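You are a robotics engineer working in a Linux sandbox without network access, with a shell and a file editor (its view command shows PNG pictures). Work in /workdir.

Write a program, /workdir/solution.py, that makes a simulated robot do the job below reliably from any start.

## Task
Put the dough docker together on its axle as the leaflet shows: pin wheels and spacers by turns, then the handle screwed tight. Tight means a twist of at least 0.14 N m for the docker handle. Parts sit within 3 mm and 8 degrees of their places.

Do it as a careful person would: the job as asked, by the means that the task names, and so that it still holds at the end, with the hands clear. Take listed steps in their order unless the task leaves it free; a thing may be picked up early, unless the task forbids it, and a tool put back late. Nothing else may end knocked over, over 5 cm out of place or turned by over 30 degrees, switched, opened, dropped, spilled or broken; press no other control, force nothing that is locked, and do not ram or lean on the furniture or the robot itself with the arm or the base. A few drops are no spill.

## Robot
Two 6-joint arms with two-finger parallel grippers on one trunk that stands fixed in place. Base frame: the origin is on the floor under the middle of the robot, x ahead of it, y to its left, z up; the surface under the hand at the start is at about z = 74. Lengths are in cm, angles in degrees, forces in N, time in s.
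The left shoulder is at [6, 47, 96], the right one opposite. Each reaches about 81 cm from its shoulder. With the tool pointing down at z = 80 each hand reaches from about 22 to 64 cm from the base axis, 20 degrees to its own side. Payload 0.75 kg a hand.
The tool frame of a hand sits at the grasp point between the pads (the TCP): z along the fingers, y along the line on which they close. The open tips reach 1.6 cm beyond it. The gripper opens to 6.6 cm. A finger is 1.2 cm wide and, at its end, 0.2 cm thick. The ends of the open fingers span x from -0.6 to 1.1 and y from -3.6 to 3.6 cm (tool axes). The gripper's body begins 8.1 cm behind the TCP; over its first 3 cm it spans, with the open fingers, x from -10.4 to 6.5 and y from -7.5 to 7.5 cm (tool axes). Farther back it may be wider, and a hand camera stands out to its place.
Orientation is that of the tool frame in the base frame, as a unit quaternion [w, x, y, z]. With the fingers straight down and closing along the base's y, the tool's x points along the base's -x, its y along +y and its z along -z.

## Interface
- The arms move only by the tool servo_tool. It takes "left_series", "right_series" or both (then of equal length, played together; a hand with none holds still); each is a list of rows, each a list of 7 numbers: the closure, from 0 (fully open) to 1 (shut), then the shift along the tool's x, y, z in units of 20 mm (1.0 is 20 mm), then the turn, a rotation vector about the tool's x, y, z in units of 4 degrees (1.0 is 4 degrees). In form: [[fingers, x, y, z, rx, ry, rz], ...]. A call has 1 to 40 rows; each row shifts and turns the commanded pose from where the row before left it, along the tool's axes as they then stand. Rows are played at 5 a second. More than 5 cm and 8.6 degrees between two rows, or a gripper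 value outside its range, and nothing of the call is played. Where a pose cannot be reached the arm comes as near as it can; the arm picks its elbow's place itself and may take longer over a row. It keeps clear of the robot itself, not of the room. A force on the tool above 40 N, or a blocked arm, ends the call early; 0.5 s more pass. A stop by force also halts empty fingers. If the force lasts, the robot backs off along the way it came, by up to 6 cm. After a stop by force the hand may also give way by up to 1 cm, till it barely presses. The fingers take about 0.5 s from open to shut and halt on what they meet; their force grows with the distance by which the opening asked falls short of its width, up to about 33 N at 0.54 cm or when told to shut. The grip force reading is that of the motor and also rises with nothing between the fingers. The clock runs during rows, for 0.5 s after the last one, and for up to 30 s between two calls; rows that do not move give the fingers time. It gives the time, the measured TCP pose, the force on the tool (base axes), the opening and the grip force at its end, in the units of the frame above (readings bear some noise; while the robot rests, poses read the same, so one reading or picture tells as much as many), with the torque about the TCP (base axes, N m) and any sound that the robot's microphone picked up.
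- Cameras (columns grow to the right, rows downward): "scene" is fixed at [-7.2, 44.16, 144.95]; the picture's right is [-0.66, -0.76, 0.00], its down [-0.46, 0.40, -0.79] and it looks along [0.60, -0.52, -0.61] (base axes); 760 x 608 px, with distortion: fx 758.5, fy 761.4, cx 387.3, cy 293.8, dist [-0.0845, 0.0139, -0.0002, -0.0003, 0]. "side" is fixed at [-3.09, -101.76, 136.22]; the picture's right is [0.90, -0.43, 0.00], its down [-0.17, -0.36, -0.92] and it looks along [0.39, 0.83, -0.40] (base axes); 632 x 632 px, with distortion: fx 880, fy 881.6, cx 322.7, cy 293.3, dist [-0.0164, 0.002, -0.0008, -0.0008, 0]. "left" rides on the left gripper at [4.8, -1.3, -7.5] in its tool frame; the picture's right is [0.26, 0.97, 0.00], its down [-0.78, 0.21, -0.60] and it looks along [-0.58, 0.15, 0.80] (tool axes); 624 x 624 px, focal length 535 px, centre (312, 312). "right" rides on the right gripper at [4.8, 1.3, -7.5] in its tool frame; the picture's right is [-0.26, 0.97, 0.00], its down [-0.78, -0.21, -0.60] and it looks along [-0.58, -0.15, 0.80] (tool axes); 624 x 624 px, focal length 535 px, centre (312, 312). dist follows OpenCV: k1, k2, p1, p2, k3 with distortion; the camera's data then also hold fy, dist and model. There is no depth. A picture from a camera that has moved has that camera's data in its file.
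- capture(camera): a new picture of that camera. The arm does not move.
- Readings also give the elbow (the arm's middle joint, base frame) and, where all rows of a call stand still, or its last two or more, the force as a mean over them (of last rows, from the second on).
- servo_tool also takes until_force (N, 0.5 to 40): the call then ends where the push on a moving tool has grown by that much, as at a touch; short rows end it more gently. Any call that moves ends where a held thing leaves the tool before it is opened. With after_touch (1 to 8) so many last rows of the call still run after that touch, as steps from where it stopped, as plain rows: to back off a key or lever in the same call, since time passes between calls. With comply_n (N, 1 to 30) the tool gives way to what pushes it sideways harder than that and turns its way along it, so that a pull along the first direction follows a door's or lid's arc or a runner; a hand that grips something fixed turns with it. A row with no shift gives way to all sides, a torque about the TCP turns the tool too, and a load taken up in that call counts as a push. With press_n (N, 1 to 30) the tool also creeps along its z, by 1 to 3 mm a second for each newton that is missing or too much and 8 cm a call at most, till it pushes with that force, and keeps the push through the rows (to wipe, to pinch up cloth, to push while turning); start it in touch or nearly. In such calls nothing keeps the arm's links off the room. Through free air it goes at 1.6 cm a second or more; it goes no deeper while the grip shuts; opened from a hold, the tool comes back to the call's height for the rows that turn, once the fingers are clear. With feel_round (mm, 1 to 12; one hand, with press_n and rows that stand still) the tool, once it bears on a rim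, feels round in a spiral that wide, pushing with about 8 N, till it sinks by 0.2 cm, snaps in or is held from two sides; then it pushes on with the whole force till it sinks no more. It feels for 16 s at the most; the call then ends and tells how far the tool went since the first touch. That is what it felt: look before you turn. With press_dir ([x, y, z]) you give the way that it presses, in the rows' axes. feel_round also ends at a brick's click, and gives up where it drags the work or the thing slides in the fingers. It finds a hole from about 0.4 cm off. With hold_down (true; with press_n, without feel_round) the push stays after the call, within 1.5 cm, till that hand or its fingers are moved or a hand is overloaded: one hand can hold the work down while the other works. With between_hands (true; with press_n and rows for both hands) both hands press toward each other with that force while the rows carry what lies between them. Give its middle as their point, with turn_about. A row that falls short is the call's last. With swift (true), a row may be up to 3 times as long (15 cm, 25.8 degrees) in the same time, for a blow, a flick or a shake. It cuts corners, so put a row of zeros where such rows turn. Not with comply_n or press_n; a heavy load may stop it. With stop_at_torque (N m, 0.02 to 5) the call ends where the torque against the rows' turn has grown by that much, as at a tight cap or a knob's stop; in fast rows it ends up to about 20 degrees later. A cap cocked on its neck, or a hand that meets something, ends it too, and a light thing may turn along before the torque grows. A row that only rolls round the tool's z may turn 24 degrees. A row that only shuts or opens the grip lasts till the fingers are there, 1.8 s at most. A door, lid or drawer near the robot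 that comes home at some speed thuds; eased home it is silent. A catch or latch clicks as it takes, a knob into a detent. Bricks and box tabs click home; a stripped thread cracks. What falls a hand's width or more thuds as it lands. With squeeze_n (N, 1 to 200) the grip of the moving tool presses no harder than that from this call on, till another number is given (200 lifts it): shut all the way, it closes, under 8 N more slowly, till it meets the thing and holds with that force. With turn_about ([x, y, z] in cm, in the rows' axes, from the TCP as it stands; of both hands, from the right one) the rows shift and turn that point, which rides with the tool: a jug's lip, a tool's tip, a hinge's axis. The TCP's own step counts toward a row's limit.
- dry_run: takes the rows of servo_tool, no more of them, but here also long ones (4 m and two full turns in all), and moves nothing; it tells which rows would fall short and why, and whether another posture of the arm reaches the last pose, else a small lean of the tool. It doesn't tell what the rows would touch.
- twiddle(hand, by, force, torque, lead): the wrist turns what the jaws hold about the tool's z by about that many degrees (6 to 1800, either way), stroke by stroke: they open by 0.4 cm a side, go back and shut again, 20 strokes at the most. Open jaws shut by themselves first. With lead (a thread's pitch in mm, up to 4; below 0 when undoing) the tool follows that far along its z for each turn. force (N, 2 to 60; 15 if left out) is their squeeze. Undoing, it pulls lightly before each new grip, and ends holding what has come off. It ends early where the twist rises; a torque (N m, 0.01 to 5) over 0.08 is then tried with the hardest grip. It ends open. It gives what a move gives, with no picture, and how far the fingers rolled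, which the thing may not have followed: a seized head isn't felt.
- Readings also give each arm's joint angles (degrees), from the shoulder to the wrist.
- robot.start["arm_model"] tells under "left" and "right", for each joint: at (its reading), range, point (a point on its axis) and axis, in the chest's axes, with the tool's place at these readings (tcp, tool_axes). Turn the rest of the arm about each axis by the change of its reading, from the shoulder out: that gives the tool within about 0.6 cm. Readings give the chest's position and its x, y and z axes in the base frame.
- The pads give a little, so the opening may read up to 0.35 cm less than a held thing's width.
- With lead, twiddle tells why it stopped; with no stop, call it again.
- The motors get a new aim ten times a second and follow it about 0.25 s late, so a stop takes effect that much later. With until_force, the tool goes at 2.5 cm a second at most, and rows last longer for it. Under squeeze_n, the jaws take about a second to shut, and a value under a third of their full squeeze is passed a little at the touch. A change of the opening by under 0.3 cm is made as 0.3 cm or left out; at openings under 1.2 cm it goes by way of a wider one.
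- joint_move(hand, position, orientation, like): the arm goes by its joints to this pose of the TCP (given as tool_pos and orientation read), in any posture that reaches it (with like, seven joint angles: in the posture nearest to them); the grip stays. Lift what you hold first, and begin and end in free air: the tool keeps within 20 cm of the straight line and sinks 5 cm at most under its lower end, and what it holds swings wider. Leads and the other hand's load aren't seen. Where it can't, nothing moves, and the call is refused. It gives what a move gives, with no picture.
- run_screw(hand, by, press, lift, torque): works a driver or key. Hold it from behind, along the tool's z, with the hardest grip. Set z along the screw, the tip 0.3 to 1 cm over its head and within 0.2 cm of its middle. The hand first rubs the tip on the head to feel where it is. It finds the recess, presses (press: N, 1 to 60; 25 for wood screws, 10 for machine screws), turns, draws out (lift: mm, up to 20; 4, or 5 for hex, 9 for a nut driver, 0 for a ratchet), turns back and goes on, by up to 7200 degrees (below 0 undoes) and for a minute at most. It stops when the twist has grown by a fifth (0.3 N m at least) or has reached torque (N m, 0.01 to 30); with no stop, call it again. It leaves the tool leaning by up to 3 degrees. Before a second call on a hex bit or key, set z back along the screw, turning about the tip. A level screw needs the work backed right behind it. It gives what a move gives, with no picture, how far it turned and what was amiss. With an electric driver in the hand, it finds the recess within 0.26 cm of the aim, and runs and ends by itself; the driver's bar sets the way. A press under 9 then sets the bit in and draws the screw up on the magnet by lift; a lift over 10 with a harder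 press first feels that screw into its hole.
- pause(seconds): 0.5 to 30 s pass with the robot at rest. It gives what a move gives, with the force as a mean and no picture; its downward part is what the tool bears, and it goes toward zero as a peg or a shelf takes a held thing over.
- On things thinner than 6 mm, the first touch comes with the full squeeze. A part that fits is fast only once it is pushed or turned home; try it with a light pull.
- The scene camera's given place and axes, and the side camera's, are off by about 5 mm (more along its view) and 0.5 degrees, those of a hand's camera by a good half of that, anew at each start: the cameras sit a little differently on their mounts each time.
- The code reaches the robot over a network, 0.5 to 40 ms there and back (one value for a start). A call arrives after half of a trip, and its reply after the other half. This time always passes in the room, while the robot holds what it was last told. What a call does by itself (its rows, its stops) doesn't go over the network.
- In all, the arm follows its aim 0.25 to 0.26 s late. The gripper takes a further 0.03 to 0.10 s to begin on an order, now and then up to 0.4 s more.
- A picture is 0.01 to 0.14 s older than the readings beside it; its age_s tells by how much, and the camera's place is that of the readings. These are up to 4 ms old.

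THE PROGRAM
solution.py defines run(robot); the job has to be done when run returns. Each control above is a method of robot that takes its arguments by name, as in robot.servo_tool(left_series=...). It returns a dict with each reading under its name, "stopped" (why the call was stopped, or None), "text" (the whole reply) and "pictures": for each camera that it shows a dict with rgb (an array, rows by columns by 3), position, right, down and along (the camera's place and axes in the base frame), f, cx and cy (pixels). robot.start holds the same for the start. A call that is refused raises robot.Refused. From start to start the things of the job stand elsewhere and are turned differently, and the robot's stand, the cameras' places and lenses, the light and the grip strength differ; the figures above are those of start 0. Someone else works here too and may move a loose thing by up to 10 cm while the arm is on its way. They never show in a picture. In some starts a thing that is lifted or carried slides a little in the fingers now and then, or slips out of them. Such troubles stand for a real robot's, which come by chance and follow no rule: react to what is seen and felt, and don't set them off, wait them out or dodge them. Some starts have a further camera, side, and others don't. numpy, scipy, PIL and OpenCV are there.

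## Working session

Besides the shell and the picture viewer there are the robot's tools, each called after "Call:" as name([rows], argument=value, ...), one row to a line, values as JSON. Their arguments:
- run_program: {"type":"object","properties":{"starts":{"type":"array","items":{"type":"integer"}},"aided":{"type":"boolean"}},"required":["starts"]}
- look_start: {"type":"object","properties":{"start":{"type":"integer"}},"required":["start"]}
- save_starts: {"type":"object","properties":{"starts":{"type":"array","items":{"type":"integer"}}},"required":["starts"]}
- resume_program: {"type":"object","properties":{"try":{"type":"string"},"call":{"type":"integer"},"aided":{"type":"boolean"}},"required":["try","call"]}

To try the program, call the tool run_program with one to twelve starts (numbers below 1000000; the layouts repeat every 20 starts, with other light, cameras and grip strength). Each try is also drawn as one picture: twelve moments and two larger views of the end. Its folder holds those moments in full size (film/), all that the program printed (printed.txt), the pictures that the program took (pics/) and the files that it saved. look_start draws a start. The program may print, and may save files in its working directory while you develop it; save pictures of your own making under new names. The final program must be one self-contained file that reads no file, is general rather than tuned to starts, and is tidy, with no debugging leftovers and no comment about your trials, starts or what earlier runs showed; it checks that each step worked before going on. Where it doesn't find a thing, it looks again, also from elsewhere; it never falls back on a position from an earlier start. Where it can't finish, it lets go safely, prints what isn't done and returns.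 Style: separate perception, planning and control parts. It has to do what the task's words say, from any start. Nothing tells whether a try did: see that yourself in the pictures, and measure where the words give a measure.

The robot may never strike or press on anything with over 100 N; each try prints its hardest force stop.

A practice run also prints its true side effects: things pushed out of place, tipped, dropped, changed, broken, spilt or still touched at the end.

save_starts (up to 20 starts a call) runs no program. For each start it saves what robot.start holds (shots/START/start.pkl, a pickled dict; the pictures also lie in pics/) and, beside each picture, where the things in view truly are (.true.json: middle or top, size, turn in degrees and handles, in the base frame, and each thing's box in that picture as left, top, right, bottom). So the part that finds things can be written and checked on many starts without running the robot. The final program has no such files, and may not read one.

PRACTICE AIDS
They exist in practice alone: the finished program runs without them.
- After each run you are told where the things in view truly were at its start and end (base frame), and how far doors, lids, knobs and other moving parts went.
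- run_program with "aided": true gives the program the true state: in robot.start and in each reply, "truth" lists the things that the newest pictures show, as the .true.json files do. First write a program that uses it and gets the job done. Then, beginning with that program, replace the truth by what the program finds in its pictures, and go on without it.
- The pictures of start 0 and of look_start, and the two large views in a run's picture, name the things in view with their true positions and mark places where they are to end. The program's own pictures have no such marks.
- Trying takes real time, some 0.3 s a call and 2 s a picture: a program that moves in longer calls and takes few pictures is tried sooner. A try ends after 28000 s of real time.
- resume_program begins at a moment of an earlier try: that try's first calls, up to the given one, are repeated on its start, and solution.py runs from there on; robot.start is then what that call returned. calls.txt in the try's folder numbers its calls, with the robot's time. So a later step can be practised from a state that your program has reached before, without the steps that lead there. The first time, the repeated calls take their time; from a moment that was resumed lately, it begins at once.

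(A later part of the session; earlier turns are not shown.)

Call:
run_program(starts=[180,181,183,184,187,192,196,197], aided=true)

```text
start 180: the program ran to its end; ended at 960 s after 411 calls; force stops 0; side effects: dk handle was dropped, not set down; picture: runs/019_start180/film.png
truly, at the start (base frame, cm): pin wheel middle [38.5, 14.0, 76.7], turned -96.0 degrees; spacer middle [48.1, -23.4, 76.5], turned -10.0 degrees; pin wheel middle [47.3, 13.2, 76.7], turned -85.0 degrees; spacer middle [46.6, -31.3, 76.5], turned -10.0 degrees; pin wheel middle [56.1, 12.3, 76.7], turned -74.0 degrees; spacer middle [55.4, -24.8, 76.5], turned -10.0 degrees; pin wheel middle [43.8, 22.8, 76.7], turned -63.0 degrees; spacer middle [54.0, -32.6, 76.5], turned -10.0 degrees; pin wheel middle [52.6, 21.9, 76.7], turned -52.0 degrees; docker handle middle [63.1, -30.2, 79.8], turned -100.0 degrees; docker axle middle [50.5, -5.5, 84.9], turned -90.0 degrees; peg board middle [47.8, 17.8, 75.4], turned -96.0 degrees; peg board middle [55.2, -28.8, 75.4], turned -100.0 degrees
truly, at the end (base frame, cm): pin wheel middle [50.5, -5.5, 83.1], turned -123.0 degrees; spacer middle [66.8, -13.9, 75.1], turned -47.0 degrees; pin wheel middle [47.3, 13.1, 76.7], turned -84.0 degrees; spacer middle [46.6, -31.3, 76.5], turned -10.0 degrees; pin wheel middle [50.5, -5.5, 85.5], turned -135.0 degrees; spacer middle [50.5, -5.5, 84.3], turned 4.0 degrees; pin wheel middle [43.7, 22.7, 76.7], turned -62.0 degrees; spacer middle [61.9, -15.8, 75.1], turned 63.0 degrees; pin wheel middle [52.5, 21.9, 76.7], turned -51.0 degrees; docker handle middle [34.5, -5.4, 75.3], turned 45.0 degrees; peg board middle [55.2, -28.8, 75.4], turned -100.0 degrees;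 peg board middle [47.7, 17.7, 75.4], turned -95.0 degrees
136 DROP handle [ 59.67 -25.72 101.04]
161 DROP spacer [ 52.69 -28.4   94.97]
187 trouble the handle had to be set down for a better grip
212 trouble the handle had to be set down for a better grip
226 DROP handle [ 48.7  -21.5  101.35]
242 DROP spacer [ 47.32 -23.26  94.35]
272 trouble the handle had to be set down for a better grip
293 trouble the handle had to be set down for a better grip
320 trouble the handle had to be set down for a better grip
334 DROP handle [ 42.15 -16.3  100.25]
359 DROP spacer [ 63.67 -32.94  95.22]
390 trouble the handle had to be set down for a better grip
405 DROP handle [ 39.14 -10.66 100.11]

start 181: the program ran to its end; ended at 984 s after 424 calls; force stops 0; side effects: dk spacer1 on the floor; dk handle was dropped, not set down; picture: runs/019_start181/film.png
truly, at the start (base frame, cm): pin wheel middle [30.8, 4.9, 76.7], turned -87.0 degrees; spacer middle [32.5, -27.3, 76.5], turned -12.0 degrees; pin wheel middle [39.6, 5.4, 76.7], turned -76.0 degrees; spacer middle [30.9, -35.1, 76.5], turned -12.0 degrees; pin wheel middle [48.4, 5.9, 76.7], turned -65.0 degrees; spacer middle [39.9, -28.8, 76.5], turned -12.0 degrees; pin wheel middle [34.7, 14.4, 76.7], turned -54.0 degrees; spacer middle [38.3, -36.6, 76.5], turned -12.0 degrees; pin wheel middle [43.5, 14.8, 76.7], turned -43.0 degrees; docker handle middle [47.4, -34.4, 79.8], turned -102.0 degrees; docker axle middle [45.5, -15.5, 84.9], turned -90.0 degrees; peg board middle [39.3, 10.0, 75.4], turned -87.0 degrees; peg board middle [39.6, -32.8, 75.4], turned -102.0 degrees
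truly, at the end (base frame, cm): pin wheel middle [30.8, 4.6, 76.7], turned -86.0 degrees; spacer middle [32.5, -27.3, 76.5], turned -12.0 degrees; pin wheel middle [45.4, -15.4, 85.5], turned -113.0 degrees; pin wheel middle [48.4, 5.8, 76.7], turned -64.0 degrees; spacer middle [45.4, -15.4, 84.3], turned 67.0 degrees; pin wheel middle [45.4, -15.5, 83.1], turned -90.0 degrees; spacer middle [33.8, -32.7, 75.7], turned -88.0 degrees; pin wheel middle [43.3, 14.7, 76.7], turned -42.0 degrees; docker handle middle [57.0, -8.1, 75.3], turned 113.0 degrees; peg board middle [39.5, -32.8, 75.4], turned -102.0 degrees; docker axle middle [45.5, -15.5, 84.9], turned -90.0 degrees
160 DROP handle [ 46.71 -32.29  99.35]
182 DROP spacer [ 40.38 -25.32  95.68]
214 trouble the handle had to be set down for a better grip
229 DROP handle [ 39.15 -18.02 102.43]
250 DROP spacer [ 38.08 -22.08  95.88]
280 trouble the handle had to be set down for a better grip
301 trouble the part is not between the fingers
317 DROP handle [ 45.12 -11.94 102.36]
333 DROP spacer [35.37 -7.48 94.86]
387 trouble no hand can get at the next handle
404 trouble no hand can get at the next handle
406 trouble no hand can get at the next handle
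419 trouble no hand can get at the next handle
421 trouble no hand can get at the next handle
423 trouble no hand can get at the next handle

start 183: the program ran to its end; ended at 908 s after 387 calls; force stops 0; side effects: dk handle was dropped, not set down; picture: runs/019_start183/film.png
truly, at the start (base frame, cm): pin wheel middle [28.7, 16.7, 76.7], turned -111.0 degrees; spacer middle [33.5, -21.0, 76.5], turned -12.0 degrees; pin wheel middle [36.9, 13.5, 76.7], turned -100.0 degrees; spacer middle [31.9, -28.9, 76.5], turned -12.0 degrees; pin wheel middle [45.1, 10.3, 76.7], turned -89.0 degrees; spacer middle [40.9, -22.5, 76.5], turned -12.0 degrees; pin wheel middle [36.2, 23.7, 76.7], turned -78.0 degrees; spacer middle [39.2, -30.4, 76.5], turned -12.0 degrees; pin wheel middle [44.4, 20.5, 76.7], turned -67.0 degrees; docker handle middle [48.4, -28.2, 79.8], turned -102.0 degrees; docker axle middle [40.5, -5.5, 84.9], turned -90.0 degrees; peg board middle [38.6, 17.8, 75.4], turned -111.0 degrees; peg board middle [40.5, -26.6, 75.4], turned -102.0 degrees; docker leaflet middle [71.5, -1.4, 87.3], turned -75.0 degrees
truly, at the end (base frame, cm): pin wheel middle [40.5, -5.5, 85.5], turned -135.0 degrees; spacer middle [84.7, -35.3, 75.1], turned 176.0 degrees; pin wheel middle [40.6, -5.5, 83.1], turned -120.0 degrees; spacer middle [31.8, -28.9, 76.5], turned -12.0 degrees; pin wheel middle [45.1, 10.3, 76.7], turned -89.0 degrees; spacer middle [40.5, -5.5, 84.3], turned 23.0 degrees; pin wheel middle [36.1, 23.6, 76.7], turned -78.0 degrees; spacer middle [39.3, -30.4, 76.5], turned -156.0 degrees; pin wheel middle [44.3, 20.4, 76.7], turned -67.0 degrees; docker handle middle [33.7, -42.0, 75.3], turned 30.0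 degrees; peg board middle [40.5, -26.6, 75.4], turned -102.0 degrees; peg board middle [38.6, 17.7, 75.4], turned -111.0 degrees
95 trouble the part is not between the fingers
149 DROP handle [ 41.65 -13.25 102.33]
174 DROP spacer [ 41.46 -10.16  97.41]
208 trouble the handle had to be set down for a better grip
221 DROP handle [ 43.65 -25.2  101.3 ]
238 DROP spacer [ 54.44 -20.63  97.29]
262 trouble the handle had to be set down for a better grip
276 DROP handle [ 42.16 -28.73 100.78]
301 DROP spacer [50.38 -6.21 96.6 ]
368 trouble the handle had to be set down for a better grip
381 DROP handle [ 35.35 -34.05  99.44]

start 184: the program ran to its end; ended at 1130 s after 499 calls; force stops 0; side effects: dk spacer3 on the floor; dk handle was dropped, not set down; picture: runs/019_start184/film.png
truly, at the start (base frame, cm): pin wheel middle [29.2, 12.1, 76.7], turned -83.0 degrees; spacer middle [36.7, -15.2, 76.5], turned -4.0 degrees; pin wheel middle [37.9, 13.2, 76.7], turned -72.0 degrees; spacer middle [36.2, -23.2, 76.5], turned -4.0 degrees; pin wheel middle [46.6, 14.2, 76.7], turned -61.0 degrees; spacer middle [44.2, -15.7, 76.5], turned -4.0 degrees; pin wheel middle [32.4, 21.8, 76.7], turned -50.0 degrees; spacer middle [43.7, -23.7, 76.5], turned -4.0 degrees; pin wheel middle [41.2, 22.8, 76.7], turned -39.0 degrees; docker handle middle [52.5, -20.2, 79.8], turned -94.0 degrees; docker axle middle [40.5, -0.5, 84.9], turned -90.0 degrees; peg board middle [37.4, 17.7, 75.4], turned -83.0 degrees; peg board middle [44.5, -19.7, 75.4], turned -94.0 degrees
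truly, at the end (base frame, cm): pin wheel middle [40.6, -0.5, 83.1], turned -90.0 degrees; spacer middle [47.9, -4.2, 75.1], turned -161.0 degrees; pin wheel middle [40.6, -0.5, 85.5], turned -75.0 degrees; spacer middle [41.2, -22.4, 75.7], turned 153.0 degrees; pin wheel middle [46.6, 14.1, 76.7], turned -61.0 degrees; spacer middle [40.5, -0.4, 84.3], turned 12.0 degrees; pin wheel middle [32.4, 21.6, 76.7], turned -50.0 degrees; pin wheel middle [41.1, 22.7, 76.7], turned -39.0 degrees; docker handle middle [39.0, -32.2, 75.3], turned 94.0 degrees; peg board middle [44.2, -19.6, 75.4], turned -94.0 degrees; peg board middle [37.3, 17.6, 75.4], turned -83.0 degrees
145 DROP handle [ 51.93 -19.17  99.36]
163 DROP spacer [ 39.62 -10.28  95.85]
196 trouble the handle had to be set down for a better grip
210 DROP handle [ 38.43 -21.45 100.89]
236 DROP spacer [ 43.64 -17.25  95.26]
307 trouble the handle had to be set down for a better grip
333 trouble the handle had to be set down for a better grip
346 DROP handle [ 35.36 -23.29 100.37]
409 DROP spacer [ 37.54 -16.58  95.82]
478 trouble the handle had to be set down for a better grip
493 DROP handle [ 47.02 -28.11  99.83]

start 187: the program ran to its end; ended at 967 s after 388 calls; force stops 0; side effects: dk handle on the floor; dk handle was dropped, not set down; picture: runs/019_start187/film.png
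truly, at the start (base frame, cm): pin wheel middle [32.5, 9.7, 76.7], turned -63.0 degrees; spacer middle [29.3, -26.6, 76.5], turned 15.0 degrees; pin wheel middle [40.3, 13.7, 76.7], turned -52.0 degrees; spacer middle [31.4, -34.4, 76.5], turned 15.0 degrees; pin wheel middle [48.1, 17.7, 76.7], turned -41.0 degrees; spacer middle [36.6, -24.7, 76.5], turned 15.0 degrees; pin wheel middle [32.2, 19.8, 76.7], turned -30.0 degrees; spacer middle [38.7, -32.4, 76.5], turned 15.0 degrees; pin wheel middle [40.0, 23.9, 76.7], turned -19.0 degrees; docker handle middle [45.8, -26.3, 79.8], turned -75.0 degrees; docker axle middle [35.5, -5.5, 84.9], turned -90.0 degrees; peg board middle [38.2, 17.8, 75.4], turned -63.0 degrees; peg board middle [38.1, -28.4, 75.4], turned -75.0 degrees; docker leaflet middle [65.8, -4.5, 87.3], turned -89.0 degrees
truly, at the end (base frame, cm): pin wheel middle [35.6, -5.5, 83.1], turned -90.0 degrees; spacer middle [29.5, -12.7, 74.5], turned -130.0 degrees; pin wheel middle [40.2, 13.6, 76.7], turned -52.0 degrees; spacer middle [40.4, -35.2, 76.3], turned 6.0 degrees; pin wheel middle [35.5, -5.6, 85.5], turned -30.0 degrees; spacer middle [35.6, -5.6, 84.3], turned 101.0 degrees; pin wheel middle [32.1, 19.7, 76.7], turned -30.0 degrees; spacer middle [50.2, -18.8, 75.1], turned 112.0 degrees; pin wheel middle [39.9, 23.8, 76.7], turned -19.0 degrees; peg board middle [37.9, -28.6, 75.4], turned -76.0 degrees; peg board middle [38.1, 17.7, 75.4], turned -63.0 degrees
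142 DROP handle [ 38.97 -14.12 101.22]
159 DROP spacer [ 36.17 -20.68  95.77]
189 trouble the handle had to be set down for a better grip
205 DROP handle [ 43.32 -32.12  99.75]
226 DROP spacer [ 31.69 -11.38  96.32]
255 trouble the handle had to be set down for a better grip
271 DROP handle [ 34.4   -9.58 102.  ]
293 DROP spacer [ 31.43 -31.33  94.74]
325 trouble the handle had to be set down for a better grip
338 DROP handle [ 44.92 -38.91  99.35]

start 192: the program ran to its end; ended at 1176 s after 453 calls; force stops 0; side effects: dk handle was dropped, not set down; picture: runs/019_start192/film.png
truly, at the start (base frame, cm): pin wheel middle [30.7, -1.7, 76.7], turned -108.0 degrees; spacer middle [31.4, -41.6, 76.5], turned 14.0 degrees; pin wheel middle [39.1, -4.4, 76.7], turned -97.0 degrees; spacer middle [33.2, -49.4, 76.5], turned 14.0 degrees; pin wheel middle [47.4, -7.0, 76.7], turned -86.0 degrees; spacer middle [38.6, -39.8, 76.5], turned 14.0 degrees; pin wheel middle [37.7, 5.7, 76.7], turned -75.0 degrees; spacer middle [40.5, -47.6, 76.5], turned 14.0 degrees; pin wheel middle [46.0, 3.1, 76.7], turned -64.0 degrees; docker handle middle [47.8, -41.7, 79.8], turned -76.0 degrees; docker axle middle [45.5, -25.5, 84.9], turned -90.0 degrees; peg board middle [40.5, 0.0, 75.4], turned -108.0 degrees; peg board middle [40.1, -43.6, 75.4], turned -76.0 degrees
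truly, at the end (base frame, cm): pin wheel middle [30.6, -1.9, 76.7], turned -108.0 degrees; spacer middle [43.0, -31.1, 75.1], turned 6.0 degrees; pin wheel middle [38.9, -4.6, 76.7], turned -97.0 degrees; spacer middle [32.6, -24.0, 75.1], turned 117.0 degrees; pin wheel middle [47.3, -7.2, 76.7], turned -86.0 degrees; spacer middle [37.9, -25.8, 75.1], turned -112.0 degrees; pin wheel middle [45.6, -25.6, 83.1], turned -122.0 degrees; spacer middle [45.6, -25.6, 84.3], turned 86.0 degrees; pin wheel middle [45.6, -25.6, 85.5], turned -91.0 degrees; docker handle middle [53.4, -23.2, 75.3], turned -164.0 degrees; peg board middle [40.0, -43.6, 75.4], turned -76.0 degrees; docker axle middle [45.5, -25.5, 84.9], turned -90.0 degrees
147 DROP handle [ 44.29 -26.85 102.16]
175 DROP spacer [ 41.99 -29.84  96.48]
192 trouble the fingers did not get round the handle
205 trouble the fingers did not get round the handle
231 trouble the handle had to be set down for a better grip
259 trouble the handle had to be set down for a better grip
273 DROP handle [ 37.53 -23.4   98.65]
295 DROP spacer [ 42.62 -25.92  96.76]
324 trouble the handle had to be set down for a better grip
343 DROP handle [ 52.22 -16.08 100.1 ]
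395 DROP spacer [ 35.88 -34.92  95.48]
403 trouble things are no longer where they were
452 trouble the next handle is nowhere to be seen

start 196: the program ran to its end; ended at 1021 s after 434 calls; force stops 0; side effects: dk spacer2 on the floor; dk handle was dropped, not set down; picture: runs/019_start196/film.png
truly, at the start (base frame, cm): pin wheel middle [29.1, 16.1, 76.7], turned -112.0 degrees; spacer middle [30.3, -17.2, 76.5], turned 16.0 degrees; pin wheel middle [37.2, 12.8, 76.7], turned -101.0 degrees; spacer middle [32.6, -24.9, 76.5], turned 16.0 degrees; pin wheel middle [45.4, 9.6, 76.7], turned -90.0 degrees; spacer middle [37.5, -15.1, 76.5], turned 16.0 degrees; pin wheel middle [36.6, 23.0, 76.7], turned -79.0 degrees; spacer middle [39.8, -22.8, 76.5], turned 16.0 degrees; pin wheel middle [44.7, 19.7, 76.7], turned -68.0 degrees; docker handle middle [46.8, -16.5, 79.8], turned -74.0 degrees; docker axle middle [35.5, -0.5, 84.9], turned -90.0 degrees; peg board middle [39.2, -18.8, 75.4], turned -74.0 degrees; peg board middle [38.9, 17.1, 75.4], turned -112.0 degrees
truly, at the end (base frame, cm): pin wheel middle [35.5, -0.4, 83.1], turned -150.0 degrees; spacer middle [35.5, -0.4, 84.3], turned 30.0 degrees; pin wheel middle [37.2, 12.8, 76.7], turned -101.0 degrees; spacer middle [32.5, -25.0, 76.5], turned 16.0 degrees; pin wheel middle [35.4, -0.5, 85.5], turned -144.0 degrees; pin wheel middle [36.6, 23.0, 76.7], turned -79.0 degrees; spacer middle [43.6, -22.3, 76.3], turned 173.0 degrees; pin wheel middle [44.7, 19.7, 76.7], turned -68.0 degrees; docker handle middle [42.5, -37.5, 75.3], turned -91.0 degrees; peg board middle [39.1, -18.9, 75.4], turned -74.0 degrees; peg board middle [38.9, 17.1, 75.4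], turned -112.0 degrees
138 DROP handle [ 35.38  -2.39 101.94]
147 trouble things are no longer where they were
160 DROP spacer [35.7  -8.53 95.78]
192 trouble the handle had to be set down for a better grip
209 DROP handle [ 36.4  -16.1  100.73]
225 DROP spacer [ 37.27 -13.88  95.57]
265 trouble the handle had to be set down for a better grip
281 DROP handle [ 34.47 -13.07 100.99]
303 DROP spacer [ 46.18 -11.61  95.91]
374 trouble the handle had to be set down for a better grip
400 trouble the handle had to be set down for a better grip
413 DROP handle [ 42.72 -27.3  100.1 ]

start 197: the program ran to its end; ended at 852 s after 346 calls; force stops 0; side effects: dk handle was dropped, not set down; picture: runs/019_start197/film.png
truly, at the start (base frame, cm): pin wheel middle [40.9, 4.0, 76.7], turned -75.0 degrees; spacer middle [35.0, -28.3, 76.5], turned 23.0 degrees; pin wheel middle [49.4, 6.3, 76.7], turned -64.0 degrees; spacer middle [38.1, -35.7, 76.5], turned 23.0 degrees; pin wheel middle [57.9, 8.6, 76.7], turned -53.0 degrees; spacer middle [41.9, -25.5, 76.5], turned 23.0 degrees; pin wheel middle [42.8, 14.0, 76.7], turned -42.0 degrees; spacer middle [45.0, -32.9, 76.5], turned 23.0 degrees; pin wheel middle [51.3, 16.3, 76.7], turned -31.0 degrees; docker handle middle [51.3, -25.9, 79.8], turned -67.0 degrees; docker axle middle [45.5, -10.5, 84.9], turned -90.0 degrees; peg board middle [48.2, 10.7, 75.4], turned -75.0 degrees; peg board middle [43.9, -29.0, 75.4], turned -67.0 degrees
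truly, at the end (base frame, cm): pin wheel middle [45.5, -10.5, 83.1], turned -90.0 degrees; spacer middle [40.4, -10.7, 75.1], turned 121.0 degrees; pin wheel middle [45.5, -10.5, 85.5], turned -75.0 degrees; spacer middle [40.9, -21.2, 75.7], turned -106.0 degrees; pin wheel middle [57.7, 8.4, 76.7], turned -53.0 degrees; spacer middle [40.3, -18.8, 75.1], turned 26.0 degrees; pin wheel middle [42.6, 13.9, 76.7], turned -42.0 degrees; spacer middle [45.5, -10.5, 84.3], turned 8.0 degrees; pin wheel middle [51.1, 16.1, 76.7], turned -31.0 degrees; docker handle middle [40.8, -38.1, 76.5], turned 157.0 degrees; peg board middle [43.9, -28.9, 75.4], turned -67.0 degrees
133 DROP handle [ 49.99 -22.   100.05]
158 DROP spacer [ 42.76 -21.32  95.  ]
182 trouble the handle had to be set down for a better grip
211 trouble the handle had to be set down for a better grip
226 DROP handle [ 42.45 -41.89  99.47]
243 DROP spacer [ 41.07 -22.25  96.1 ]
271 trouble the handle had to be set down for a better grip
285 DROP handle [ 49.69 -23.66 101.24]
301 DROP spacer [ 41.73 -13.26  96.36]
327 trouble the handle had to be set down for a better grip
340 DROP handle [ 48.22 -37.18  99.6 ]
```

```bash
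cd /workdir && ls && wc -l src/*.py && cat dev/mk.sh
```

```text
__pycache__
dev
pics
runs
shots
solution.py
src
start0
  157 src/a_geometry.py
  236 src/b_shapes.py
  217 src/c_outline.py
  132 src/d_belief.py
  305 src/e_scene.py
  282 src/f_planning.py
  183 src/g_control.py
  383 src/h_job.py
 1895 total
cd /workdir; if [ "$1" = final ]; then cat src/*.py > solution.py; else cat src/*.py dev/harness.py ${1:+dev/$1.py} > solution.py; fi; python3 -m py_compile solution.py
```

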